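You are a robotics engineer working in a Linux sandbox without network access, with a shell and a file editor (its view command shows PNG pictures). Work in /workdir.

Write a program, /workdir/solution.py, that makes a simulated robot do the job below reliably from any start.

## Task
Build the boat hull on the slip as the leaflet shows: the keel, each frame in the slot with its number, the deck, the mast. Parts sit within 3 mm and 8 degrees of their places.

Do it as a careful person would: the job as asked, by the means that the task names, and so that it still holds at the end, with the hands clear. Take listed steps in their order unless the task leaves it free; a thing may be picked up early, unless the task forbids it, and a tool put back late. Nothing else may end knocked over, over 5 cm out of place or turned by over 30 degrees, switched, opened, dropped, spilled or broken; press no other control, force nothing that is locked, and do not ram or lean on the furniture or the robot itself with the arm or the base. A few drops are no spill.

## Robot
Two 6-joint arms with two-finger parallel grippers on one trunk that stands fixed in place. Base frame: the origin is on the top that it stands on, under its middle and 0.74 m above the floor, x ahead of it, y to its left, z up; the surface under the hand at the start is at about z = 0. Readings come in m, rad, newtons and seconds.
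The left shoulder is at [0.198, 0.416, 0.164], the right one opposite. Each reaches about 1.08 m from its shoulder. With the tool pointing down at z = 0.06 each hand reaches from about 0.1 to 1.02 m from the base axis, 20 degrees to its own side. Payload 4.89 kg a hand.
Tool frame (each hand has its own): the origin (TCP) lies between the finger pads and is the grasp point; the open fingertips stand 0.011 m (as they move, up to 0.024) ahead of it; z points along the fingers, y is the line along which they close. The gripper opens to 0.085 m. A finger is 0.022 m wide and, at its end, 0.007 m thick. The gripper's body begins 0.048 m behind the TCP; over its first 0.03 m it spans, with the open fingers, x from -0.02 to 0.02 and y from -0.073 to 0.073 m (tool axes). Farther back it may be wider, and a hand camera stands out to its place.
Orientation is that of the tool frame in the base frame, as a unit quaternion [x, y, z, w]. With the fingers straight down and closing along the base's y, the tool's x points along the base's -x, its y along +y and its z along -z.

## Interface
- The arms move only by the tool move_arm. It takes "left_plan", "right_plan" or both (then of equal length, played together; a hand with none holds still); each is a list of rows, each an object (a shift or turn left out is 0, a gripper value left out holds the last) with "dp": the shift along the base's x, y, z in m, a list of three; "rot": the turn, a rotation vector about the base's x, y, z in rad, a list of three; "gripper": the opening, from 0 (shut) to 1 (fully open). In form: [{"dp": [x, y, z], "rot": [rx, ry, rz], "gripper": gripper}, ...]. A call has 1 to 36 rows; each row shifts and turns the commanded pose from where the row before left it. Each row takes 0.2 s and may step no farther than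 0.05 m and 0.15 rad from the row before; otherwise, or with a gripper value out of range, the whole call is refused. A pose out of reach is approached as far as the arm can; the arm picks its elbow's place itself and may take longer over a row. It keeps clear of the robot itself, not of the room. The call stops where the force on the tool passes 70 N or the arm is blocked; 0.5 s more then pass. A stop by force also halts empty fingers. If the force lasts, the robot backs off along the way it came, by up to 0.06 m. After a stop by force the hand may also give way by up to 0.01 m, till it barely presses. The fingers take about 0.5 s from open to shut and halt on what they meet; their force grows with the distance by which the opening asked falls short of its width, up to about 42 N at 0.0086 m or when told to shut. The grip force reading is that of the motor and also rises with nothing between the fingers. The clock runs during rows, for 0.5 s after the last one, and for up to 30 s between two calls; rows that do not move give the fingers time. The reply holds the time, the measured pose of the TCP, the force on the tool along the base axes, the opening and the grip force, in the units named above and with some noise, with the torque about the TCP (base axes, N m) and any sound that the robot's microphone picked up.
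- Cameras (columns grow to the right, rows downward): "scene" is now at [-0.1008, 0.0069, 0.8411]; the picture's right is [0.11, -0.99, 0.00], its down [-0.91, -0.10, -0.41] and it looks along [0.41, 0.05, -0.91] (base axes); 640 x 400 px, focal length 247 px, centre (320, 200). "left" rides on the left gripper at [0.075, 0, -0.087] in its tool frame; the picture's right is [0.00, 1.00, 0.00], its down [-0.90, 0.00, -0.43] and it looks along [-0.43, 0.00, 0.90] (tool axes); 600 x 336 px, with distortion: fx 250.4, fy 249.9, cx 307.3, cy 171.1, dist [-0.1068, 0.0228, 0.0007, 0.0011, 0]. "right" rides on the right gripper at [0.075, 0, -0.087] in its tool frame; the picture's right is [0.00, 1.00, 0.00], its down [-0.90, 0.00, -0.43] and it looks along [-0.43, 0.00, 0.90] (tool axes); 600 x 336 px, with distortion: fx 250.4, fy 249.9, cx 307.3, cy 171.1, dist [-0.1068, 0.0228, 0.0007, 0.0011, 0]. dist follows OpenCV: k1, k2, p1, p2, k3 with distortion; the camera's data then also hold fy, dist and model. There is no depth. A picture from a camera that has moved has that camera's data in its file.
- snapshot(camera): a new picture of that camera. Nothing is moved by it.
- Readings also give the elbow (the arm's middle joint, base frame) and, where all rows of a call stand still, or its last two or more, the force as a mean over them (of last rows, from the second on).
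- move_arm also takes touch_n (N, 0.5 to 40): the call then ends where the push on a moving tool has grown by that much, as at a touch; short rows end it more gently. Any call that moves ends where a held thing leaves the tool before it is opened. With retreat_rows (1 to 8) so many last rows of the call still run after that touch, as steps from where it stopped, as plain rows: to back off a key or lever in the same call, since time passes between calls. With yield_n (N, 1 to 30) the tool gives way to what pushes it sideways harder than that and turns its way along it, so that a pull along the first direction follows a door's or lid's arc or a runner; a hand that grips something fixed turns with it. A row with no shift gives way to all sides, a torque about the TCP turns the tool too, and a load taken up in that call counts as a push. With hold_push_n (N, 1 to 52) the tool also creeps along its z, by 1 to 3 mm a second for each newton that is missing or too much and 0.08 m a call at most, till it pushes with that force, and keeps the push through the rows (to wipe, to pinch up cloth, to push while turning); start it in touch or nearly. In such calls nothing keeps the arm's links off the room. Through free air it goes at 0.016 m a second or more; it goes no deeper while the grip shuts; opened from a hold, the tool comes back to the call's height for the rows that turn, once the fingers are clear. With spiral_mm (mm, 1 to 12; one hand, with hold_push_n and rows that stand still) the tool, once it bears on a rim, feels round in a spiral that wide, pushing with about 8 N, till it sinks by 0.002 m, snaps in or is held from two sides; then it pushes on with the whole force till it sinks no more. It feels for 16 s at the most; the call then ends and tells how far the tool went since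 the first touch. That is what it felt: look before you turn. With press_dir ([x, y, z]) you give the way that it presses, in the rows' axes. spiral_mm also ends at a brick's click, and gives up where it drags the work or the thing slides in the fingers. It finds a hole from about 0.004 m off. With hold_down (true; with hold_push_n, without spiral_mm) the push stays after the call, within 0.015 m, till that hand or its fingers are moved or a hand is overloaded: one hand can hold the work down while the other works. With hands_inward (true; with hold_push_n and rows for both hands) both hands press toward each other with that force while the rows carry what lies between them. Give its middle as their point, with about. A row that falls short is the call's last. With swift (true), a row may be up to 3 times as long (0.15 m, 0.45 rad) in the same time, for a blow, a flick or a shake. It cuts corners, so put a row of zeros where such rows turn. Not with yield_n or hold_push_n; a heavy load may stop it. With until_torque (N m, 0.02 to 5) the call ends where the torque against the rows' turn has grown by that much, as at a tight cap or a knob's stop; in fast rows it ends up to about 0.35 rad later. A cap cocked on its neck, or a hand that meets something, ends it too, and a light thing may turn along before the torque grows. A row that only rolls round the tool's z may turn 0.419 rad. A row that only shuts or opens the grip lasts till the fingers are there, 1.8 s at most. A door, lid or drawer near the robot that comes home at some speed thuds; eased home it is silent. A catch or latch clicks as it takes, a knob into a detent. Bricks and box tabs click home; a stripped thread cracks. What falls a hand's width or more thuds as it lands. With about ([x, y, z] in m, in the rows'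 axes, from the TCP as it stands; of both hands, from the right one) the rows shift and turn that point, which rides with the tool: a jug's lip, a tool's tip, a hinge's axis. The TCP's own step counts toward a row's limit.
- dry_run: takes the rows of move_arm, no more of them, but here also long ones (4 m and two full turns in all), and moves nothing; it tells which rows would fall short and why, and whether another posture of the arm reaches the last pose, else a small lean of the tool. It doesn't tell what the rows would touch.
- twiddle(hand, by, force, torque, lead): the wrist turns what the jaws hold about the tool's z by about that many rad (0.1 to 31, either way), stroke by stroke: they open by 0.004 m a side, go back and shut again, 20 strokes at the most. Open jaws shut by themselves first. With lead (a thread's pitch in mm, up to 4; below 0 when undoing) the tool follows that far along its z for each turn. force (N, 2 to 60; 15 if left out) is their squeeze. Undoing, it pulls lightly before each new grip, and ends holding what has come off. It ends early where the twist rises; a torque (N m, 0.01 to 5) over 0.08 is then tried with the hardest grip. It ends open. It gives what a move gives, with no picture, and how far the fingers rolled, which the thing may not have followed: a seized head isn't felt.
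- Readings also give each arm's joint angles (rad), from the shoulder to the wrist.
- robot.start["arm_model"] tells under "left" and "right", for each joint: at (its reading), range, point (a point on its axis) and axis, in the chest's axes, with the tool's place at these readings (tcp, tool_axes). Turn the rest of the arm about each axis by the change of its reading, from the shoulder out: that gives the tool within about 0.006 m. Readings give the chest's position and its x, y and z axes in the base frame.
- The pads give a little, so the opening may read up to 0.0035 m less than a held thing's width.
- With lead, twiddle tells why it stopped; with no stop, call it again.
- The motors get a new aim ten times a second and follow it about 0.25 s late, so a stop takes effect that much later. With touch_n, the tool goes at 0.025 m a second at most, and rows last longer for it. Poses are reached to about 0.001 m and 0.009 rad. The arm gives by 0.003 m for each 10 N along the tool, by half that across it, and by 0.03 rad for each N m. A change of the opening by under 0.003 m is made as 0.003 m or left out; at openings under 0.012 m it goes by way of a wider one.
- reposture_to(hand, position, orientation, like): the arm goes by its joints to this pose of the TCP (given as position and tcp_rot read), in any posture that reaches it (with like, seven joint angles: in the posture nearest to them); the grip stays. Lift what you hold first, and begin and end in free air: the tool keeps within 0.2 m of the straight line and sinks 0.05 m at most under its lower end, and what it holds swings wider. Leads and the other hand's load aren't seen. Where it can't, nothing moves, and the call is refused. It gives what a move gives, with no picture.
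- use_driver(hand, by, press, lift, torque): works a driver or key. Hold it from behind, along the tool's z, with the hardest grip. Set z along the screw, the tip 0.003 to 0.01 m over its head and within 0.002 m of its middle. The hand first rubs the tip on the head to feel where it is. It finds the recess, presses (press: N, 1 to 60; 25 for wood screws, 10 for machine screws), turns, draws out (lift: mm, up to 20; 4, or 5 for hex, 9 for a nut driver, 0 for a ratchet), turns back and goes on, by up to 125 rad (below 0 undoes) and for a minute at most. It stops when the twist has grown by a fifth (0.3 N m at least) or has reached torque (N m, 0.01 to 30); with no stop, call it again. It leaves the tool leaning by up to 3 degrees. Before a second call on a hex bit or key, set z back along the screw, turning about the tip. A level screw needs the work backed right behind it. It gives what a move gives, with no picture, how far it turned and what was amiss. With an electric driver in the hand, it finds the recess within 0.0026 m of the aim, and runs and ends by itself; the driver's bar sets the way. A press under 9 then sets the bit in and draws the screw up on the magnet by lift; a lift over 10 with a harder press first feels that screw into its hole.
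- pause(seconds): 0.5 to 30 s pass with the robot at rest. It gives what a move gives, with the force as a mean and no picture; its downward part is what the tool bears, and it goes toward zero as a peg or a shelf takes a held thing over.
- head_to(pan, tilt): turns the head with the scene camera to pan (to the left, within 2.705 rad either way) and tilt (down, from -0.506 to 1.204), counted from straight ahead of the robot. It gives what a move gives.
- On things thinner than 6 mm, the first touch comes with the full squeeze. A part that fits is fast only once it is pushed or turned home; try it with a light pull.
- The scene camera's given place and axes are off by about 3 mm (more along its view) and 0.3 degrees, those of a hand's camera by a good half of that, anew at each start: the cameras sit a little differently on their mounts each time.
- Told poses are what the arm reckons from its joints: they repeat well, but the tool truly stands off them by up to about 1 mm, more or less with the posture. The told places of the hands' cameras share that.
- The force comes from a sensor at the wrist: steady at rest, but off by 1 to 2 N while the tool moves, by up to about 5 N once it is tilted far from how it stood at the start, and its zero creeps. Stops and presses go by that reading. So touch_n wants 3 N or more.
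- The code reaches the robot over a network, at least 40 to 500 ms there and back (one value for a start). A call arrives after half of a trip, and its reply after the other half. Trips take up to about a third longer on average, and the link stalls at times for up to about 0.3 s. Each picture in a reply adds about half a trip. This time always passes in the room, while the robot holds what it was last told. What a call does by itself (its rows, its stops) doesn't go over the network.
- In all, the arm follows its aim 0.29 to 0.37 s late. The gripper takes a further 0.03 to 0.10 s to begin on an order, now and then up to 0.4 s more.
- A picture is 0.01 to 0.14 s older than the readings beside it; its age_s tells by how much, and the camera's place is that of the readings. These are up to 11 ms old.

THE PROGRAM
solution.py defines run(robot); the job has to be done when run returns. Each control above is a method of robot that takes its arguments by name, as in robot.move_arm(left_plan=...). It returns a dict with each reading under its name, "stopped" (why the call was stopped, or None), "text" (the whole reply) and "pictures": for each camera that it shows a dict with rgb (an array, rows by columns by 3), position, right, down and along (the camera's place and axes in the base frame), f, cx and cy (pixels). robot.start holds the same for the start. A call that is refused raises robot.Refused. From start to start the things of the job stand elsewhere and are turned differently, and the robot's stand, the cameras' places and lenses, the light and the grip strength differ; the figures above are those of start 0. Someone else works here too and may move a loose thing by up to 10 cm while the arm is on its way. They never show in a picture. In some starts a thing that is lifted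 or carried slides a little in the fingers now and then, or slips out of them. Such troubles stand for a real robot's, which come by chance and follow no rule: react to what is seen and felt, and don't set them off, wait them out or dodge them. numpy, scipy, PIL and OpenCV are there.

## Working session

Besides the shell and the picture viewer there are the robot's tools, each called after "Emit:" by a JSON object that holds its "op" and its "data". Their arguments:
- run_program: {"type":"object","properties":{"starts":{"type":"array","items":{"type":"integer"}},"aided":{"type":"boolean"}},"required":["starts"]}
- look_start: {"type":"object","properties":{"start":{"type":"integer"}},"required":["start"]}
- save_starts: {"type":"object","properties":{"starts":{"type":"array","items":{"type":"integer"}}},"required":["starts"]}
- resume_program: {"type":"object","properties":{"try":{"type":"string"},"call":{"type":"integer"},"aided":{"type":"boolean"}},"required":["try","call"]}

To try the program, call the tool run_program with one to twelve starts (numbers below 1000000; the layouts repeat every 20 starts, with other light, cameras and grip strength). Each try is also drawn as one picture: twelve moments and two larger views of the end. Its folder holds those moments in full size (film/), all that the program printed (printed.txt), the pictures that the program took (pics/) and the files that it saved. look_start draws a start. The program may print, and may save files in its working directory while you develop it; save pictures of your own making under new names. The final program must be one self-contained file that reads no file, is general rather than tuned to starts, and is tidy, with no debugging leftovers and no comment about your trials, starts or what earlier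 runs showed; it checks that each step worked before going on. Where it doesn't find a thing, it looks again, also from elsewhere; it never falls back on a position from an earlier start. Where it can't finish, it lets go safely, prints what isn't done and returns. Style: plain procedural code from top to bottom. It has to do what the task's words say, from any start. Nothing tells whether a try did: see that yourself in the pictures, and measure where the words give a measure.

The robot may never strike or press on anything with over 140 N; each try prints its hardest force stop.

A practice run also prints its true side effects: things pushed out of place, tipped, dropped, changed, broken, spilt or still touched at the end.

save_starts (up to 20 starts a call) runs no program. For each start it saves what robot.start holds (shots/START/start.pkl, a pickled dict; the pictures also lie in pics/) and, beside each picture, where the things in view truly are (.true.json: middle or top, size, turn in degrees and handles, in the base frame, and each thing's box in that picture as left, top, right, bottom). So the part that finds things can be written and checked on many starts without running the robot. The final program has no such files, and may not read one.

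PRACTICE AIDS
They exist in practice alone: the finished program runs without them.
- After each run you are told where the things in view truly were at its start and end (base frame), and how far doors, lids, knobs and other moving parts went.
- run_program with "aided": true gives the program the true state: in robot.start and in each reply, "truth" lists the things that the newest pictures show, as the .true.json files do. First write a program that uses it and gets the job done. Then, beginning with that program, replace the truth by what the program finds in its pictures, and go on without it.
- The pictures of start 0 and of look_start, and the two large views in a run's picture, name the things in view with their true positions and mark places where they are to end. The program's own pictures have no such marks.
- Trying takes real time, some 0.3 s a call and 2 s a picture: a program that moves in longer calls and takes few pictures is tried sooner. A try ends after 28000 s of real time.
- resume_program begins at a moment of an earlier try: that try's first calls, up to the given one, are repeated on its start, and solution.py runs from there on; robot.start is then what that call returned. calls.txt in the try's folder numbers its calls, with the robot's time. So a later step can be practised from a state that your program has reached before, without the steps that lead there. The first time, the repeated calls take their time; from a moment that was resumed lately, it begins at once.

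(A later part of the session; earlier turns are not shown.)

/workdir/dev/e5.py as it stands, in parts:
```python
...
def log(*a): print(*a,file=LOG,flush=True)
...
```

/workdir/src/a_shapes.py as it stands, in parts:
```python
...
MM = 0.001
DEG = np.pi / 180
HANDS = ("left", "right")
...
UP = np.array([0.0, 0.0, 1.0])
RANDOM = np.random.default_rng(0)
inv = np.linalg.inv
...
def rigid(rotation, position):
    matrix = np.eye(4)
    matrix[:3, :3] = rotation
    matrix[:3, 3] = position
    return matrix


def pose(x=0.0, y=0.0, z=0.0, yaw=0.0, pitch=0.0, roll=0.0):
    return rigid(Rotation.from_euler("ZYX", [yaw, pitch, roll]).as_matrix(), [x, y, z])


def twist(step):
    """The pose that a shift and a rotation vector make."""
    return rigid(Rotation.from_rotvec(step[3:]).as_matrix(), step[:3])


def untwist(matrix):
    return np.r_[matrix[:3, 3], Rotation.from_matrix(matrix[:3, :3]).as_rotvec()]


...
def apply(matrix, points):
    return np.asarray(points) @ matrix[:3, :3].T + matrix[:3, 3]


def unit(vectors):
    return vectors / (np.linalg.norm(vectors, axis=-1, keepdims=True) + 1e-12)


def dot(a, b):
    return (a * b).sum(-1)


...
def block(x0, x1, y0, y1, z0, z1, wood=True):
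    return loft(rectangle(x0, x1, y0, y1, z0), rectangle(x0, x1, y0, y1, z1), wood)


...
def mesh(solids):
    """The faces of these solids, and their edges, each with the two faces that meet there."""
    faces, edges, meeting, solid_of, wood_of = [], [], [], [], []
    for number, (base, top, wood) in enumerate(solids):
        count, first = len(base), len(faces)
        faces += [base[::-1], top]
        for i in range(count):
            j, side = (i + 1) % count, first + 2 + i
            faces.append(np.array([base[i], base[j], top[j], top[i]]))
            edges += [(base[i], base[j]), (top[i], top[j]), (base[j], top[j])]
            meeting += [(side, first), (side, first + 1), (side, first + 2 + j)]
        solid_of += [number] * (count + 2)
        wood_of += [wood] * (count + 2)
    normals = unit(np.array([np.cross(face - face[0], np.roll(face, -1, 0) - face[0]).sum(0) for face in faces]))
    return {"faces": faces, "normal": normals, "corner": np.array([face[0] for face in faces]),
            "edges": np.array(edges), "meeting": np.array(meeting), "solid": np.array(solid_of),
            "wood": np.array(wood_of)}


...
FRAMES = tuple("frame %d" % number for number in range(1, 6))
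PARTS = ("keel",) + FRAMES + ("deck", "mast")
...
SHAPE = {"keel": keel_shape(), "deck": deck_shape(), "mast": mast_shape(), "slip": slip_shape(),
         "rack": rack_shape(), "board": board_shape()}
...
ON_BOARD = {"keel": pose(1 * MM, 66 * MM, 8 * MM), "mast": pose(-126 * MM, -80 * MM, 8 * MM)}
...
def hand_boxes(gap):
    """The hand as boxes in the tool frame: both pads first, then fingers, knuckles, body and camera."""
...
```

View /workdir/tmp/a.png

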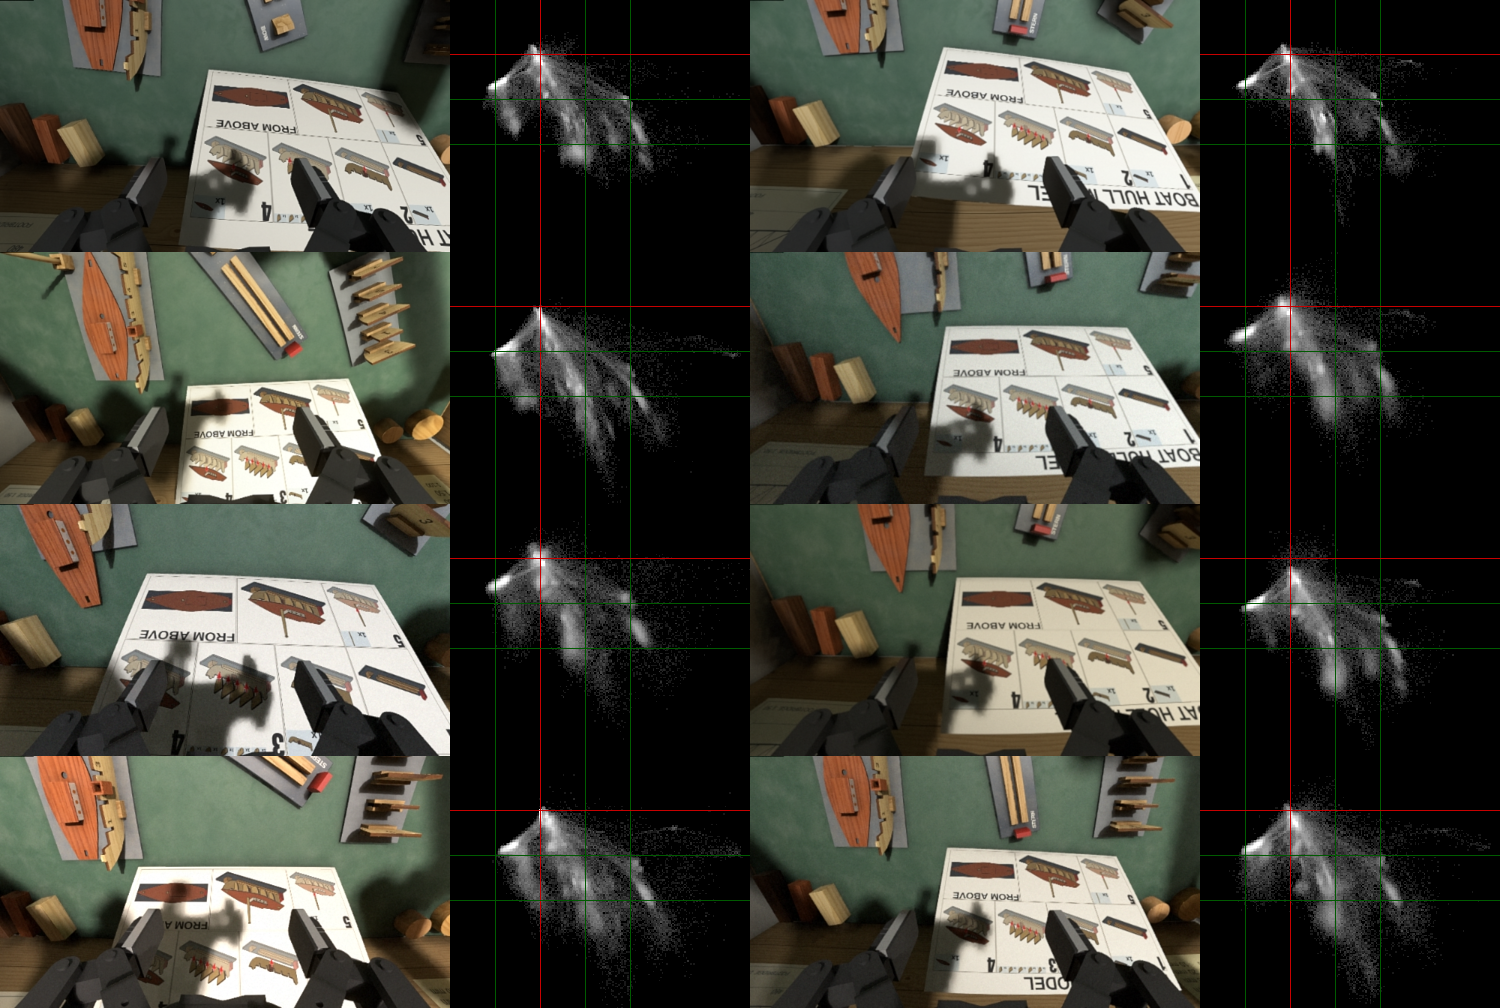

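```bash
cd /workdir/src && cat > b_vision.py <<'E'


# ---------------------------------------------------------------- pictures

WHERE = {}  # each thing's pose, as far as it is known; a held part has its pose in ARM instead
MOUNT = {hand: np.eye(4) for hand in HANDS}  # how each hand's camera truly sits against its told place
TINT = {}  # each camera's colour of the bench
FINE = 2  # models are drawn this many times finer than the pictures


def develop(picture, camera, hands):
    """A picture without distortion, with maps of how surely each pixel shows wood, and the bench."""
    rgb = picture["rgb"].astype(np.float32)
    rows, columns = rgb.shape[:2]
    lens = np.array([[picture["f"], 0, picture["cx"]], [0, picture.get("fy", picture["f"]), picture["cy"]], [0, 0, 1]])
    size = (columns + 60, rows + 24)
    plain = np.array([[picture["f"], 0, size[0] / 2], [0, picture["f"], size[1] / 2], [0, 0, 1]])
    x, y = cv2.initUndistortRectifyMap(lens, np.array(picture.get("dist", [0.0] * 5)), None, plain, size, cv2.CV_32FC1)
    rgb = np.clip(cv2.remap(rgb, x, y, cv2.INTER_CUBIC, borderMode=cv2.BORDER_REPLICATE), 0, 255)
    tone = np.log(cv2.GaussianBlur(rgb, (0, 0), 0.7) + 6)
    colour = np.dstack([tone[..., 0] - tone[..., 1], tone[..., 1] - tone[..., 2], tone[..., 1]])
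    green = colour[colour[..., 0] - 0.35 * colour[..., 1] < -0.2]
    if len(green) > 3000:
        TINT[camera] = np.median(green[green[:, 2] >= np.percentile(green[:, 2], 70)], axis=0)
    red, yellow, bright = np.moveaxis(colour - TINT.get(camera, (-0.23, 0.19, 4.8)), 2, 0)
    bench = 0.5 - 0.5 * np.tanh((red - 0.3 * yellow - 0.14) / 0.06)
    wood = 0.5 + 0.5 * np.tanh((red + 0.5 * yellow + 0.04 * np.minimum(bright, 0) - 0.3) / 0.08)
    axes = Rotation.from_matrix(np.array([picture["right"], picture["down"], picture["along"]]).T).as_matrix()
    return {"camera": camera, "told": rigid(axes, picture["position"]), "f": picture["f"], "centre": plain[:2, 2],
            "rgb": rgb, "wood": (wood * (1 - bench)).astype(np.float32), "bench": bench.astype(np.float32),
            "valid": (x > 1) & (x < columns - 2) & (y > 1) & (y < rows - 2), "hands": hands, "nudge": np.eye(4)}


def eye(view):
    return view["told"] @ MOUNT.get(view["camera"], np.eye(4)) @ view["nudge"]


def pixels(view, points):
    """Where points, given in the camera's frame, show in the picture."""
    return view["f"] * points[..., :2] / np.maximum(points[..., 2:], 1e-3) + view["centre"]


def read(image, places, scale=1):
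    """The image's values at these places of the picture; beyond it, those at its border."""
    at = ((places + 0.5) * scale).astype(int)
    return image[np.clip(at[..., 1], 0, image.shape[0] - 1), np.clip(at[..., 0], 0, image.shape[1] - 1)]


def draw(view, world):
    """What the camera would see of the world and the hands: depth and face at each pixel, and each face's data."""
    meshes = [(name, SHAPE[name], place) for name, place in world.items()]
    for hand, (tool, gap) in view["hands"].items():
        boxes = hand_boxes(gap)[:7 if hand == view["camera"] else None] + 0.7 * np.array([-1, 1] * 3)
        meshes.append((hand, mesh([solid for box in boxes for solid in block(*box, wood=False)]), tool))
    height, width = FINE * np.array(view["valid"].shape)
    depth, label = np.full((height, width), 9, np.float32), np.zeros((height, width), np.int32)
    across = (((np.arange(width) + 0.5) / FINE - 0.5 - view["centre"][0]) / view["f"]).astype(np.float32)
    down = (((np.arange(height) + 0.5) / FINE - 0.5 - view["centre"][1]) / view["f"]).astype(np.float32)
    first, normals, solids, wood = {}, [np.zeros((1, 3))], [[-1]], [[False]]
    for name, shape, place in meshes:
        relative = inv(eye(view)) @ place
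        first[name] = sum(map(len, solids))
        normals.append(shape["normal"] @ relative[:3, :3].T)
        solids.append(shape["solid"] + first[name])
        wood.append(shape["wood"])
        offsets = dot(normals[-1], apply(relative, shape["corner"]))
        for face in np.nonzero(offsets < 0)[0]:
            corners = apply(relative, shape["faces"][face])
            outline = (pixels(view, corners) + 0.5) * FINE - 0.5
            x0, y0 = np.maximum(outline.min(0), 0).astype(int)
            x1, y1 = np.minimum(outline.max(0) + 2, (width, height)).astype(int)
            if x0 >= x1 or y0 >= y1 or corners[:, 2].min() < 0.005:
                continue
            covered = np.zeros((y1 - y0, x1 - x0), np.uint8)
            cv2.fillPoly(covered, [np.round((outline - (x0, y0)) * 16).astype(np.int32)], 1, shift=4)
            nx, ny, nz = normals[-1][face].astype(np.float32)
            slant = np.minimum(nx * across[None, x0:x1] + ny * down[y0:y1, None] + nz, np.float32(-1e-4))
            z = np.clip(np.float32(offsets[face]) / slant, corners[:, 2].min(), corners[:, 2].max())
            nearer = (covered > 0) & (z < depth[y0:y1, x0:x1])
            depth[y0:y1, x0:x1][nearer] = z[nearer]
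            label[y0:y1, x0:x1][nearer] = first[name] + face
    return {"depth": depth, "face": label, "first": first, "normal": np.vstack(normals),
            "solid": np.concatenate(solids), "wood": np.concatenate(wood)}
E
cat > /workdir/dev/lib.py <<'E'
import sys,glob,json,time,pickle,os;sys.path.insert(0,'/workdir/dev')
for _f in sorted(glob.glob('/workdir/src/[a-e]_*.py')): exec(compile(open(_f).read(),_f,'exec'))
def load(f): return pickle.load(open(f,'rb'))
TN={'building slip':('slip',25,0),'boat keel':('keel',42.5,0),'bow frame':('frame 1',30,0),'fore frame':('frame 2',30,0),'midship frame':('frame 3',30,0),'aft frame':('frame 4',30,0),'stern frame':('frame 5',30,0),'boat deck':('deck',12.5,0),'boat mast':('mast',91,0),'frame rack board':('rack',16,0),'keel and deck board':('board',17,90)}
def true_world(things,maxtilt=2):
    return {TN[t['name']][0]:pose(*t['centre'],(t['yaw']+TN[t['name']][2])*DEG)@pose(0,0,-TN[t['name']][1]*MM) for t in things if t['name'] in TN and t['tilt']<=maxtilt}
def start_views(s):
    st=load(f'/workdir/shots/{s}/start.pkl');things=[]
    for c in('scene','left','right'): things+=json.load(open(f'/workdir/shots/{s}/pics/000_{c}.true.json'))['things']
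    hands={h:(rigid(Rotation.from_quat(st[h+'_tcp_rot']).as_matrix(),st[h+'_position']),st[h+'_finger_gap']) for h in HANDS}
    return {c:develop(st['pictures'][c],c,hands) for c in('scene','left','right')},true_world(things)
def old_view(f,cam):
    p=load(f);v=develop(p,cam,{cam:(rigid(p['tcp'][1],p['tcp'][0]),p.get('gap',0.085))});v['truth']=p['truth'];return v
def gam(rgb): return (255*(rgb[:,:,::-1]/255)**0.7).astype(np.uint8)
def grid(ims,cols):
    ims=list(ims)
    while len(ims)%cols: ims.append(np.zeros_like(ims[0]))
    return np.vstack([np.hstack(ims[i:i+cols]) for i in range(0,len(ims),cols)])
E
cat > /workdir/dev/col.py <<'E'
exec(open('/workdir/dev/lib.py').read())
ims=[]
L=[('006_start0/011*','left'),('006_start5/024*','left'),('006_start8/025*','left'),('006_start19/040*','right'),('006_start8/048*','right'),('005_start19/aft frame_show','right'),('008_start0/003*','left')]
for f,c in L:
    v=old_view(glob.glob('/workdir/runs/'+f+'.pkl')[0],c);W=true_world(v['truth'])
    t=time.time();d=draw(v,W);print(time.time()-t,TINT[c])
    m=np.dstack([0*v['wood'],v['bench']*160,v['wood']*255]).astype(np.uint8)
    r=(np.abs(d['normal'][d['face']])*200+55*d['wood'][d['face']][...,None])[::2,::2].astype(np.uint8)
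    ims+=[cv2.resize(x,None,fx=.75,fy=.75,interpolation=cv2.INTER_AREA) for x in(gam(v['rgb']),m,r)]
cv2.imwrite('/workdir/tmp/a.png',grid(ims,3))
E
python3 /workdir/dev/col.py
```

```text
0.013828039169311523 [-0.19147539  0.12500095  5.0167327 ]
0.013776540756225586 [-0.17462921  0.25633097  4.973804  ]
0.017554759979248047 [-0.21769047  0.1284225   4.8300676 ]
0.011970043182373047 [-0.1545744   0.24417639  4.877281  ]
0.01199483871459961 [-0.24891853  0.04965305  4.9515643 ]
0.016955137252807617 [-0.137568    0.22607923  5.0182295 ]
0.015979766845703125 [-0.2025001   0.13595533  4.8964195 ]
```

View /workdir/tmp/a.png

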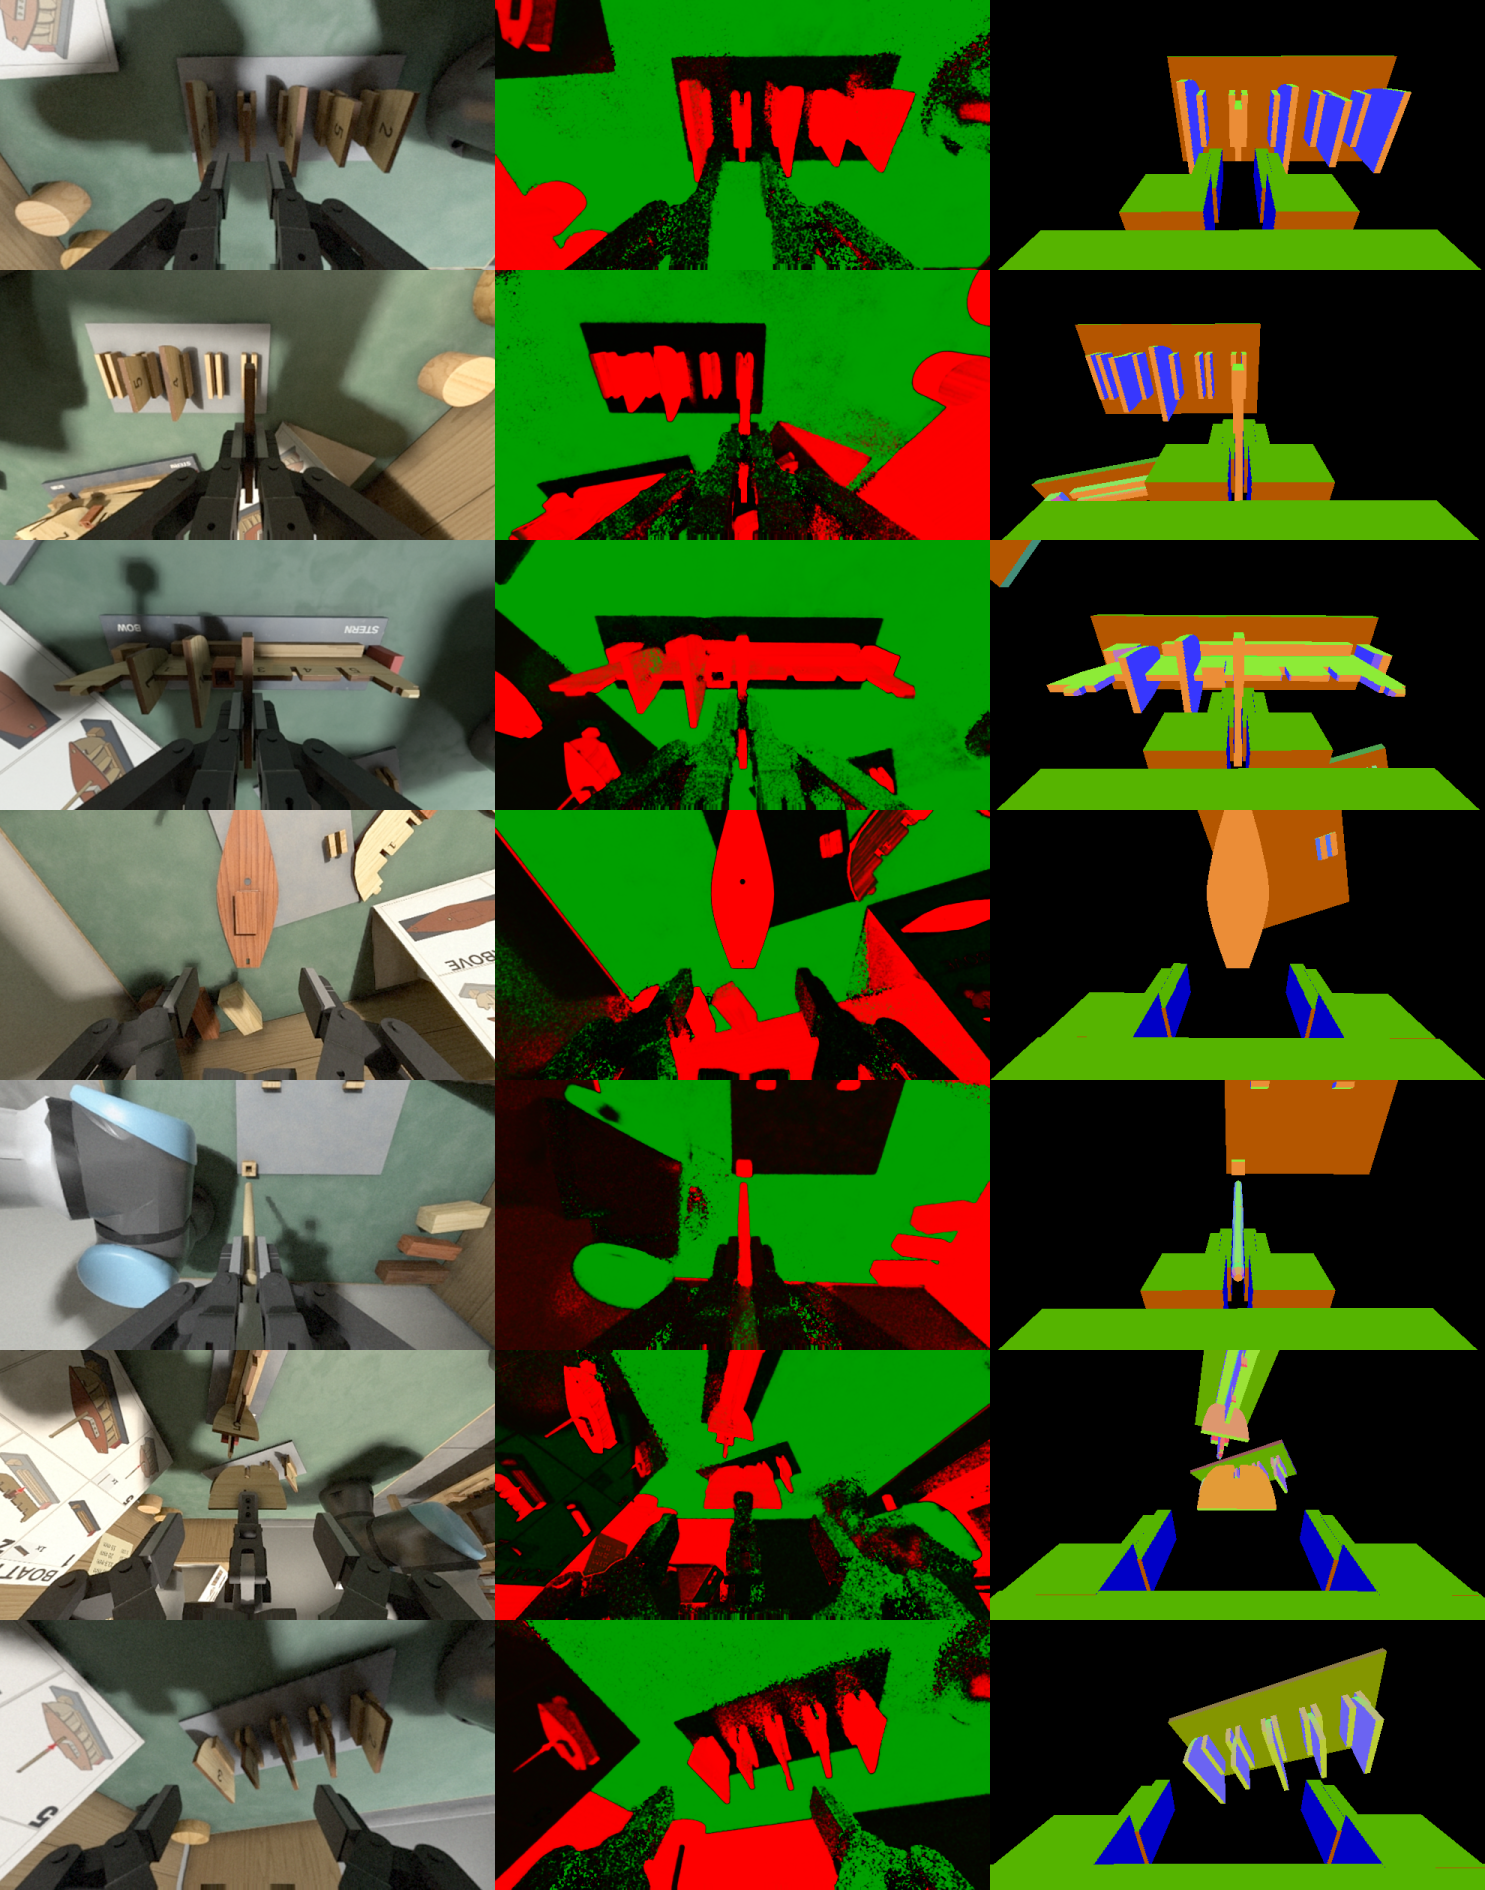

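```bash
cd /workdir/src && python3 - <<'E'
s=open('a_shapes.py').read()
s=s.replace("(top[i], top[j]), (base[j], top[j])]","(top[j], top[i]), (base[j], top[j])]")
open('a_shapes.py','w').write(s)
s=open('b_vision.py').read()
s=s.replace("""    wood = 0.5 + 0.5 * np.tanh((red + 0.5 * yellow + 0.04 * np.minimum(bright, 0) - 0.3) / 0.08)
""","""    glare = np.clip((rgb[..., 0] - 225) / 25, 0, 1)
    wood = 0.5 + 0.5 * np.tanh((red + 0.5 * yellow + 0.04 * np.minimum(bright, 0) + 0.16 * glare - 0.3) / 0.08)
""")
s+='''

# ---------------------------------------------------------------- fitting models to the pictures' edges

STEP = 0.5  # pixels between two readings across an edge


def visible_edges(view, drawing, name, place):
    """Points along the thing's visible edges (camera frame), the way out across each, and which part wood from none."""
    shape, relative = SHAPE[name], inv(eye(view)) @ place
    normals = shape["normal"] @ relative[:3, :3].T
    front = (dot(normals, apply(relative, shape["corner"])) < 0)[shape["meeting"]]
    sharp = dot(*normals[shape["meeting"].T]) < 0.8
    ends = apply(relative, shape["edges"])
    run = np.diff(pixels(view, ends), axis=1)[:, 0]
    wanted = np.where(front.all(1), sharp, front.any(1)) & (ends[..., 2].min(1) > 0.02)
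    counts = np.where(wanted, np.minimum(np.linalg.norm(run, axis=1) / 3 + 0.3, 100), 0).astype(int)
    edge = np.repeat(np.arange(len(ends)), counts)
    share = (np.arange(len(edge)) - np.repeat(np.cumsum(counts) - counts, counts) + 0.5) / counts[edge]
    points = ends[edge, 0] + share[:, None] * (ends[edge, 1] - ends[edge, 0])
    out = unit(run[edge, ::-1] * (-1, 1)) * np.where(front[edge, :1], 1, -1)
    pair = np.where(front[edge, :1], shape["meeting"][edge], shape["meeting"][edge, ::-1]) + drawing["first"][name]
    at, z = pixels(view, points), points[:, 2]
    inner, outer, beyond = (read(drawing["face"], at + far * out, FINE) for far in (-1.2, 1.2, 3.5))
    inner_z, outer_z = (read(drawing["depth"], at + far * out, FINE) for far in (-1.2, 1.2))
    own = (drawing["solid"][inner] == drawing["solid"][pair[:, 0]]) & (np.abs(inner_z - z) < 0.08 * z)
    apart = (outer_z > 1.03 * z) | (dot(drawing["normal"][inner], drawing["normal"][outer]) < 0.8)
    outline = own & apart & (outer_z > 0.985 * z) & (outer != inner)
    crease = (inner == pair[:, 0]) & (outer == pair[:, 1])
    keep = np.where(front[edge].all(1), crease, outline)
    keep &= read(view["valid"], at + 4 * out) & read(view["valid"], at - 4 * out)
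    border = drawing["wood"][inner] & ~drawing["wood"][outer] & ~drawing["wood"][beyond]
    return points[keep], out[keep], border[keep]


def across_edges(view, at, out, border, reach):
    """The contrast across each edge at offsets up to reach, and how well each offset would suit the model."""
    offsets = np.arange(-reach - 3, reach + 3.1, STEP)
    colour, wood = 0, 0
    for aside in (-1, 0, 1):
        xy = (at[:, None] + offsets[:, None] * out[:, None] + aside * out[:, None, ::-1] * (1, -1)).astype(np.float32)
        colour = colour + cv2.remap(view["rgb"], xy, None, cv2.INTER_CUBIC, borderMode=cv2.BORDER_REPLICATE) / 3
        wood = wood + cv2.remap(view["wood"], xy, None, cv2.INTER_LINEAR, borderMode=cv2.BORDER_REPLICATE) / 3
    slope = np.linalg.norm(colour[:, 8:-4] - colour[:, 4:-8], axis=2)
    contrast = slope / (np.linalg.norm(colour[:, 6:-6], axis=2) + 60)
    strength = contrast ** 2 / (contrast ** 2 + 0.09 ** 2)
    fall = (wood[:, :-12] + wood[:, 2:-10] - wood[:, 12:] - wood[:, 10:-2]) / 2
    return slope, strength, np.where(border[:, None], 0.6 * strength + 0.7 * fall, strength)


def leverage(view, points, out):
    """How many pixels each edge point moves across its edge for each metre that it moves along the camera's axes."""
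    return view["f"] / points[:, 2:] * np.c_[out, -dot(out, points[:, :2]) / points[:, 2]]


def best_step(jacobian, suits, done, spread):
    """The small move of a body that suits its edges best, found by sampling ever closer round the best ones."""
    middle, rows = suits.shape[1] // 2, np.arange(len(suits))
    steps = np.vstack([np.zeros(6), RANDOM.normal(size=(1500, 6)) * spread * RANDOM.uniform(0.2, 1.2, (1500, 1))])
    width = 1 / np.sqrt(1 / spread ** 2 + (jacobian ** 2).mean(0) / (0.3 * middle * STEP) ** 2)
    for shrink in (1, 0.7, 0.5, 0.35, 0.25, 0.15, 0):
        columns = np.round(steps @ jacobian.T / STEP).astype(int)
        gains = np.where(np.abs(columns) <= middle, suits[rows, np.clip(columns + middle, 0, 2 * middle)], 0.1)
        best = steps[np.argsort(-gains.mean(1) + 0.004 * (((steps + done) / spread) ** 2).sum(1))[:25]]
        steps = np.vstack([best, np.repeat(best, 20, 0) + RANDOM.normal(size=(500, 6)) * width * shrink])
    return best[0]


def nearest_peak(slope, strength):
    """The offset of the strongest edge near the middle of each row, and how far to trust it."""
    middle, rows = slope.shape[1] // 2, np.arange(len(slope))
    peaks = (slope[:, 1:-1] >= slope[:, :-2]) & (slope[:, 1:-1] > slope[:, 2:])
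    near = np.exp(-2 * (np.arange(1 - middle, middle) / middle) ** 2)
    column = (peaks * np.sqrt(slope[:, 1:-1]) * near).argmax(1) + 1
    before, top, after = (slope[rows, column + shift] for shift in (-1, 0, 1))
    fraction = np.clip(0.5 * (before - after) / np.minimum(before - 2 * top + after, -1e-6), -0.5, 0.5)
    return (column - middle + fraction) * STEP, peaks.any(1) * strength[rows, column]


def spread_of(shift, turn):
    """How unsure a pose is: mm along and degrees about each of its axes."""
    return np.r_[np.ones(3) * shift * MM, np.ones(3) * turn * DEG]


def fit(views, world, bodies, sweeps=(14, 6), calibrate=False):
    """Moves each body, a tuple (names, pivot, spread), till its edges lie on the pictures' edges.

    Returns the new world, and for each name how well it fits (about 1 at best) and on how many points.
    """
    views, start, world = [dict(view) for view in views], world, dict(world)
    loose = spread_of(1.5, 0.2) if calibrate else spread_of(0.01, 0.001)
    spreads = np.array([body[2] for body in bodies] + [spread_of(0.45, 0.06)] * len(views) + [loose] * 2)
    done, mounts = np.zeros_like(spreads), dict(MOUNT)
    for reach in sweeps + (3, 2.5, 2, None):
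        marks = []
        for number, view in enumerate(views):
            drawing = draw(view, world)
            for index, (names, pivot, _) in enumerate(bodies):
                to_pivot = inv(pivot @ twist(done[index])) @ eye(view)
                for name in names:
                    points, out, border = visible_edges(view, drawing, name, world[name])
                    if len(points):
                        pull = leverage(view, points, out)
                        push = pull @ to_pivot[:3, :3].T
                        jacobian = np.zeros((len(points),) + done.shape)
                        jacobian[:, index] = np.c_[push, np.cross(apply(to_pivot, points), push)]
                        jacobian[:, len(bodies) + number] = -np.c_[pull, np.cross(points, pull)]
                        jacobian[:, HANDS.index(view["camera"]) - 2] = jacobian[:, len(bodies) + number]
                        marks.append((index, name, jacobian,
                                      *across_edges(view, pixels(view, points), out, border, reach or 1)))
        if reach is None or not marks:
            break
        if reach in sweeps:
            for index in {mark[0] for mark in marks}:
                jacobian, suits = (np.vstack([mark[part] for mark in marks if mark[0] == index]) for part in (2, 5))
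                some = RANDOM.permutation(len(suits))[:600]
                done[index] += best_step(jacobian[some, index], suits[some], done[index], spreads[index])
        else:
            jacobian, slope, strength = (np.vstack([mark[part] for mark in marks]) for part in (2, 3, 4))
            jacobian = jacobian.reshape(len(jacobian), -1)
            offsets, trust = nearest_peak(slope, strength)
            step, stiffness = np.zeros(done.size), spreads.ravel() ** -2
            for _ in range(6):
                weights = trust / (1 + ((offsets - jacobian @ step) / (0.4 * reach)) ** 2) ** 2
                step = np.linalg.solve(jacobian.T @ (jacobian * weights[:, None]) + np.diag(stiffness),
                                       jacobian.T @ (weights * offsets) - stiffness * done.ravel())
            done += step.reshape(done.shape)
        for (names, pivot, _), step in zip(bodies, done):
            world.update({name: pivot @ twist(step) @ inv(pivot) @ start[name] for name in names})
        for view, step in zip(views, done[len(bodies):]):
            view["nudge"] = twist(step)
        if calibrate:
            MOUNT.update({hand: mounts[hand] @ twist(step) for hand, step in zip(HANDS, done[-2:])})
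    quality = {}
    for name in sum((list(body[0]) for body in bodies), []):
        suits = np.concatenate([[]] + [mark[5][:, 1:-1].max(1) for mark in marks if mark[1] == name])
        quality[name] = (suits.sum() / (len(suits) + 10), len(suits))
    return world, quality


# ---------------------------------------------------------------- searching the pictures for a thing

def evidence(view, world):
    """Maps that speak for (+1) or against (-1) wood that no known thing accounts for, and the bare bench."""
    drawing = draw(view, world)
    faces = drawing["face"][::FINE, ::FINE]
    widen = np.ones((5, 5), np.uint8)
    known = cv2.dilate(drawing["wood"][faces].astype(np.uint8), widen) > 0
    hand = faces >= min(drawing["first"][hand] for hand in view["hands"])
    seen = view["valid"] & ~hand
    seen[[0, -1]] = seen[:, [0, -1]] = False
    wood = np.where(known, np.minimum(2 * view["wood"] - 1, 0), 2 * view["wood"] - 1)
    return np.dstack([wood, 2 * view["bench"] - 1]) * seen[..., None].astype(np.float32)


def probes(names, places):
    """Points that tell whether these things are there, and what each adds for wood and for bench."""
    first = SHAPE[names[0]]
    cloud = np.vstack([apply(place, SHAPE[name]["cloud"]) for name, place in zip(names, places)])
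    if names[0] in PARTS:
        groups = [(cloud, 110, (1, 0)), (first["halo"], 60, (-0.6, 0))]
    else:
        top = first["faces"][1][0, 2]
        plate, above = cloud[np.abs(cloud[:, 2] - top) < 1e-4], cloud[cloud[:, 2] > top + 6 * MM]
        plate = plate[cKDTree(above[:, :2]).query(plate[:, :2])[0] > 10 * MM]
        groups = [(above, 70, (0.5, 0)), (plate, 70, (-0.15, -0.45)), (first["halo"], 50, (0, 0.5))]
    points = np.vstack([group[RANDOM.choice(len(group), count)] for group, count, _ in groups])
    return points, np.vstack([np.tile(weights, (count, 1)) / count for _, count, weights in groups])


def support(views, maps, poses, points, weights):
    """How well the maps bear out the probe points, for each of many poses."""
    points = np.c_[points, np.ones(len(points))].astype(np.float32)
    total = np.zeros(len(poses))
    for view, image in zip(views, maps):
        relative = (inv(eye(view)) @ poses)[:, :3].astype(np.float32)
        for begin in range(0, len(poses), 2000):
            seen = (relative[begin:begin + 2000].reshape(-1, 4) @ points.T).reshape(-1, 3, len(points))
            scale = np.float32(view["f"]) / np.maximum(seen[:, 2], np.float32(0.01))
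            x, y = (seen[:, axis] * scale + np.float32(view["centre"][axis]) for axis in (0, 1))
            values = cv2.remap(image, np.clip(x, -9, 999), np.clip(y, -9, 999), cv2.INTER_LINEAR)
            total[begin:begin + 2000] += values.reshape(len(values), -1) @ weights.ravel().astype(np.float32)
    return total


def many_poses(rotations, positions):
    poses = np.tile(np.eye(4), (len(positions), 1, 1))
    poses[:, :3, :3], poses[:, :3, 3] = rotations, positions
    return poses


def above_bench(name, poses):
    """The poses, raised where they would have the thing reach into the bench."""
    lowest = (poses[:, 2, :3] @ SHAPE[name]["edges"][:, 0].T).min(1) + poses[:, 2, 3]
    poses[:, 2, 3] -= np.minimum(lowest, 0)
    return poses


def seeds(name, views, maps, zone, standing, count=12000):
    """Random poses of the thing where the maps leave room for it; standing is its height if it stands upright."""
    spots = RANDOM.uniform((*zone[0], 0), (*zone[1], 0.2 if standing is None else 0.03), (120000, 3))
    spots[:, 2] *= RANDOM.uniform(size=len(spots))
    merit = support(views, maps, many_poses(np.eye(3), spots), np.zeros((1, 3)), np.array([[1, -0.5 * (name not in PARTS)]]))
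    spots = spots[RANDOM.choice(np.argsort(-merit)[:400 if standing is None else 8000], count)]
    yaws = Rotation.from_rotvec(np.outer(RANDOM.uniform(-np.pi, np.pi, count), UP))
    cloud = SHAPE[name]["cloud"]
    if standing is not None:
        spots -= yaws.apply(0.5 * cloud[RANDOM.choice(len(cloud), count)])
        spots[:, 2] = standing
        return many_poses(yaws.as_matrix(), spots)
    rolls = RANDOM.choice([0, 0, 0, 0, 2] if name == "deck" else [0, 1, 1, -1, -1], count) * np.pi / 2
    tilts = RANDOM.normal(size=(count, 3)) * RANDOM.choice([0.03, 0.1, 0.3, 0.8], (count, 1))
    turns = yaws * Rotation.from_rotvec(tilts) * Rotation.from_rotvec(np.outer(rolls, (1, 0, 0)))
    return above_bench(name, many_poses(turns.as_matrix(), spots - turns.apply(cloud[RANDOM.choice(len(cloud), count)])))


def search(names, places, views, world, zone, standing=None):
    """The likeliest few poses of a thing (the first of names; the others ride on it at places) within the zone."""
    name = names[0]
    maps = [evidence(view, world) for view in views]
    points, weights = probes(names, places)
    middle = SHAPE[name]["middle"]
    free = np.ones(6) if standing is None else np.array([1, 1, 0, 0, 0, 1])
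    poses = seeds(name, views, maps, zone, standing)
    scores = support(views, maps, poses, points, weights)
    for round_, shrink in enumerate(np.geomspace(1, 0.1, 24)):
        kept = np.argsort(-scores)[:max(40, 300 - 25 * round_)]
        poses, scores = np.repeat(poses[kept], 12, 0), np.repeat(scores[kept], 12)
        steps = RANDOM.normal(size=(len(poses), 6)) * free * shrink * ([0.015] * 3 + [0.25] * 3)
        steps *= (RANDOM.uniform(size=steps.shape) < 0.6) * (np.arange(len(poses)) % 12 > 0)[:, None]
        turned = Rotation.from_rotvec(steps[:, 3:]).as_matrix() @ poses[:, :3, :3]
        poses = many_poses(turned, poses[:, :3, 3] + (poses[:, :3, :3] - turned) @ middle + steps[:, :3])
        scores = support(views, maps, above_bench(name, poses), points, weights)
        winners = scores.reshape(-1, 12).argmax(1) + np.arange(0, len(poses), 12)
        poses, scores = poses[winners], scores[winners]
    found = []
    for index in np.argsort(-scores):
        if scores[index] > 0.6 * scores.max() and all(misfit(name, poses[index], other) > 0.012 for other in found):
            found.append(poses[index])
    return found[:6]


def likenesses(name):
    """The turns after which the thing looks and serves the same."""
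    count = 12 if name == "mast" else 2 if name in FRAMES + ("rack",) else 1
    return [pose(yaw=2 * np.pi * i / count) for i in range(count)]


def misfit(name, one, other):
    """The farthest that a corner of the thing lies from where it would in the other pose."""
    corners = SHAPE[name]["edges"][:, 0]
    return min(np.linalg.norm(apply(one @ turn, corners) - apply(other, corners), axis=1).max()
               for turn in likenesses(name))
'''
open('b_vision.py','w').write(s)
E
cat >> /workdir/dev/lib.py <<'E'
def overlay(v,world,names=None,sc=1.5):
    im=cv2.resize(gam(v['rgb']),None,fx=sc,fy=sc,interpolation=cv2.INTER_CUBIC);d=draw(v,world)
    for n in names or world:
        P,o,b=visible_edges(v,d,n,world[n])
        for p,bb in zip(pixels(v,P),b): cv2.circle(im,tuple(map(int,(p+.5)*sc*16-8)),10,(255,0,0) if bb else (255,255,0),-1,cv2.LINE_AA,4)
    return im
def err(name,a,b):
    d=min((untwist(inv(b@pose(*SHAPE[name]['middle']))@a@t@pose(*SHAPE[name]['middle'])) for t in likenesses(name)),key=lambda d:np.linalg.norm(d[3:]))
    return '[%5.1f %5.1f %5.1f |%5.1f %5.1f %5.1f]'%(*d[:3]*1000,*d[3:]/DEG)
E
cat > /workdir/dev/t2.py <<'E'
exec(open('/workdir/dev/lib.py').read())
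ims=[]
for s in(0,5,8,19):
    V=[old_view(f'/workdir/runs/006_start{s}/00{i}_survey.pkl',c) for i,c in((1,'left'),(2,'right'))]
    T=true_world(V[0]['truth']+V[1]['truth'],5);W={}
    zone=((0.08,-0.6),(0.55,0.6))
    for names,places,z in((['slip'],[np.eye(4)],0),(['rack']+['frame 5']*5,[np.eye(4)]+[pose(0,k*0.046,0.008) for k in range(-2,3)],0),(['board','keel','mast'],[np.eye(4),ON_BOARD['keel'],ON_BOARD['mast']],0),(['deck'],[np.eye(4)],0.008)):
        t=time.time();C=search(names,places,V,W,zone,z);t1=time.time();n=names[0];R=[]
        for c in C:
            w=dict(W);w.update({k:c@p for k,p in zip(names,places)})
            w,q=fit(V,w,[(list(dict.fromkeys(names)),c,spread_of((4,4,.3),(.2,.2,2)))],sweeps=(6,))
            R.append((q[n][0],w));print('  ',s,n,err(n,c,T[n]),err(n,w[n],T[n]),'%.2f %d'%q[n])
        W=max(R,key=lambda r:r[0])[1];print('time %.1f %.1f'%(t1-t,time.time()-t1))
    ims+=[overlay(v,W,sc=1.2) for v in V]
cv2.imwrite('/workdir/tmp/a.png',grid(ims,2))
E
python3 /workdir/dev/t2.py
```

```text
   0 slip [ -2.3  -2.5   0.0 |  0.0   0.0  -1.1] [ -0.9  -1.6  -0.4 | -0.2   0.3  -0.5] 0.93 1052
   0 slip [ -6.7  -0.3   0.0 |  0.0   0.0 180.0] [ -1.6  -1.8  -0.4 |  0.5   0.4 179.5] 0.72 1103
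time 0.3 0.3
   0 rack [675.8  32.9   0.0 |  0.0   0.0  -4.9] [679.5  33.2   0.1 |  0.0   0.0  -6.6] 0.26 935
   0 rack [624.1  66.9   0.0 |  0.0   0.0  -4.3] [624.0  66.2  -0.3 | -0.0  -0.1  -6.5] 0.31 1028
   0 rack [ -1.2  -2.5   0.0 |  0.0   0.0   2.1] [ -0.4  -0.5   0.1 | -0.2  -0.0   0.5] 0.79 542
   0 rack [628.5  61.4   0.0 |  0.0   0.0  -6.5] [626.1  61.4   0.2 | -0.0   0.1  -6.4] 0.26 1035
time 0.3 0.6
   0 board [  1.6  -3.1   0.0 |  0.0   0.0   0.8] [  0.1  -1.5  -0.6 | -0.0   0.1   0.4] 0.89 490
time 0.3 0.2
   0 deck [ -1.5   3.2  -0.5 |  0.0   0.0   0.4] [ -0.2   2.4  -0.6 |  0.0  -0.0   0.5] 0.73 150
time 0.2 0.1
   5 slip [  1.5  -0.9  -0.0 |  0.0   0.0   0.0] [  1.5   0.0  -0.4 |  0.4  -0.2  -0.0] 0.93 974
   5 slip [ -6.4   0.9  -0.0 |  0.0   0.0 179.2] [ -5.5   0.3  -0.2 | -0.0  -0.6 179.9] 0.69 1010
   5 slip [  6.1   0.3  -0.0 |  0.0   0.0 179.6] [  3.1   0.3  -0.2 | -0.1  -0.5 179.9] 0.70 1008
time 0.2 0.4
   5 rack [  0.6   0.7  -0.0 |  0.0   0.0  -0.8] [ -1.0  -0.6  -0.1 |  0.0  -0.0  -0.3] 0.81 521
   5 rack [ -1.6 -46.9   0.0 |  0.0   0.0   0.1] [ -1.1 -46.4  -0.1 | -0.1   0.0  -0.3] 0.60 557
   5 rack [515.4 -209.4   0.0 |  0.0   0.0 -27.3] [513.4 -204.2   0.0 | -0.0  -0.2 -27.0] 0.33 1059
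   5 rack [561.7 -230.4   0.0 |  0.0   0.0 -26.1] [565.9 -230.0  -0.0 | -0.0   0.0 -26.8] 0.25 1051
time 0.3 0.7
   5 board [ -2.2  -3.2  -0.0 |  0.0   0.0  -0.9] [ -1.2  -0.3  -0.4 |  0.1  -0.0   0.0] 0.88 478
time 0.3 0.2
   5 deck [  1.6   0.2  -0.5 |  0.0   0.0  -0.0] [  0.7   0.6  -0.5 |  0.0  -0.0  -0.1] 0.75 152
time 0.3 0.2
   8 slip [ -0.7   1.9  -0.0 |  0.0   0.0  -1.0] [ -0.2   4.1   0.3 |  0.2   0.1  -0.2] 0.78 1096
   8 slip [ -1.6   3.8  -0.0 |  0.0   0.0 179.0] [ -0.1   4.1   0.2 | -0.0  -0.2 179.9] 0.63 1100
   8 slip [-22.2   3.6  -0.0 |  0.0   0.0 179.6] [-23.9   4.3   0.1 | -0.2  -0.3 179.7] 0.63 1101
time 0.2 0.4
   8 rack [ -2.0  -0.6   0.0 |  0.0   0.0  -1.5] [ -1.3  -0.2   0.2 | -0.2  -0.0   0.4] 0.79 461
time 0.3 0.1
   8 board [  2.7  -0.0   0.0 |  0.0   0.0  -0.6] [  2.5   2.1   0.1 |  0.1  -0.0  -0.1] 0.70 484
time 0.2 0.2
   8 deck [-45.5   1.4   1.5 | -0.0  -0.0 -178.2] [-43.6   1.6   1.5 |  0.0  -0.0 -177.5] 0.67 149
   8 deck [ -1.8   4.5   1.5 |  0.0   0.0  -0.1] [  1.7   4.6   1.5 |  0.0   0.1   0.8] 0.74 153
   8 deck [-14.0   2.9   1.5 |  0.0   0.0   2.0] [ -3.9   3.6   1.5 |  0.0   0.0   1.8] 0.65 154
time 0.2 0.5
   19 slip [ -0.5   0.3   0.0 |  0.0   0.0   0.5] [  0.5   0.3  -0.1 | -0.0  -0.0   0.1] 0.91 1028
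   19 slip [  4.2   2.0   0.0 | -0.0  -0.0 -180.0] [  1.9   0.4  -0.1 |  0.1   0.0 180.0] 0.73 1064
time 0.2 0.2
   19 rack [  1.3  -1.1   0.0 |  0.0   0.0   2.0] [  1.3  -1.6  -0.2 | -0.1  -0.1   0.3] 0.86 614
time 0.2 0.1
   19 board [ -1.5  -1.3   0.0 |  0.0   0.0   0.3] [ -0.0  -0.4  -0.2 | -0.2   0.1   0.1] 0.82 445
time 0.2 0.2
   19 deck [ -1.0   0.5  -0.5 |  0.0   0.0   0.9] [  1.0  -0.2  -0.5 | -0.0   0.1   0.5] 0.87 72
   19 deck [ -5.3   2.2  -0.5 | -0.0  -0.0 -172.0] [ -0.5  -3.0  -0.5 | -0.0   0.0 -172.7] 0.53 97
   19 deck [-29.0  -1.4  -0.5 | -0.0  -0.0 -175.5] [-32.5  -1.5  -0.5 | -0.0  -0.0 -177.3] 0.56 93
time 0.3 0.4
```

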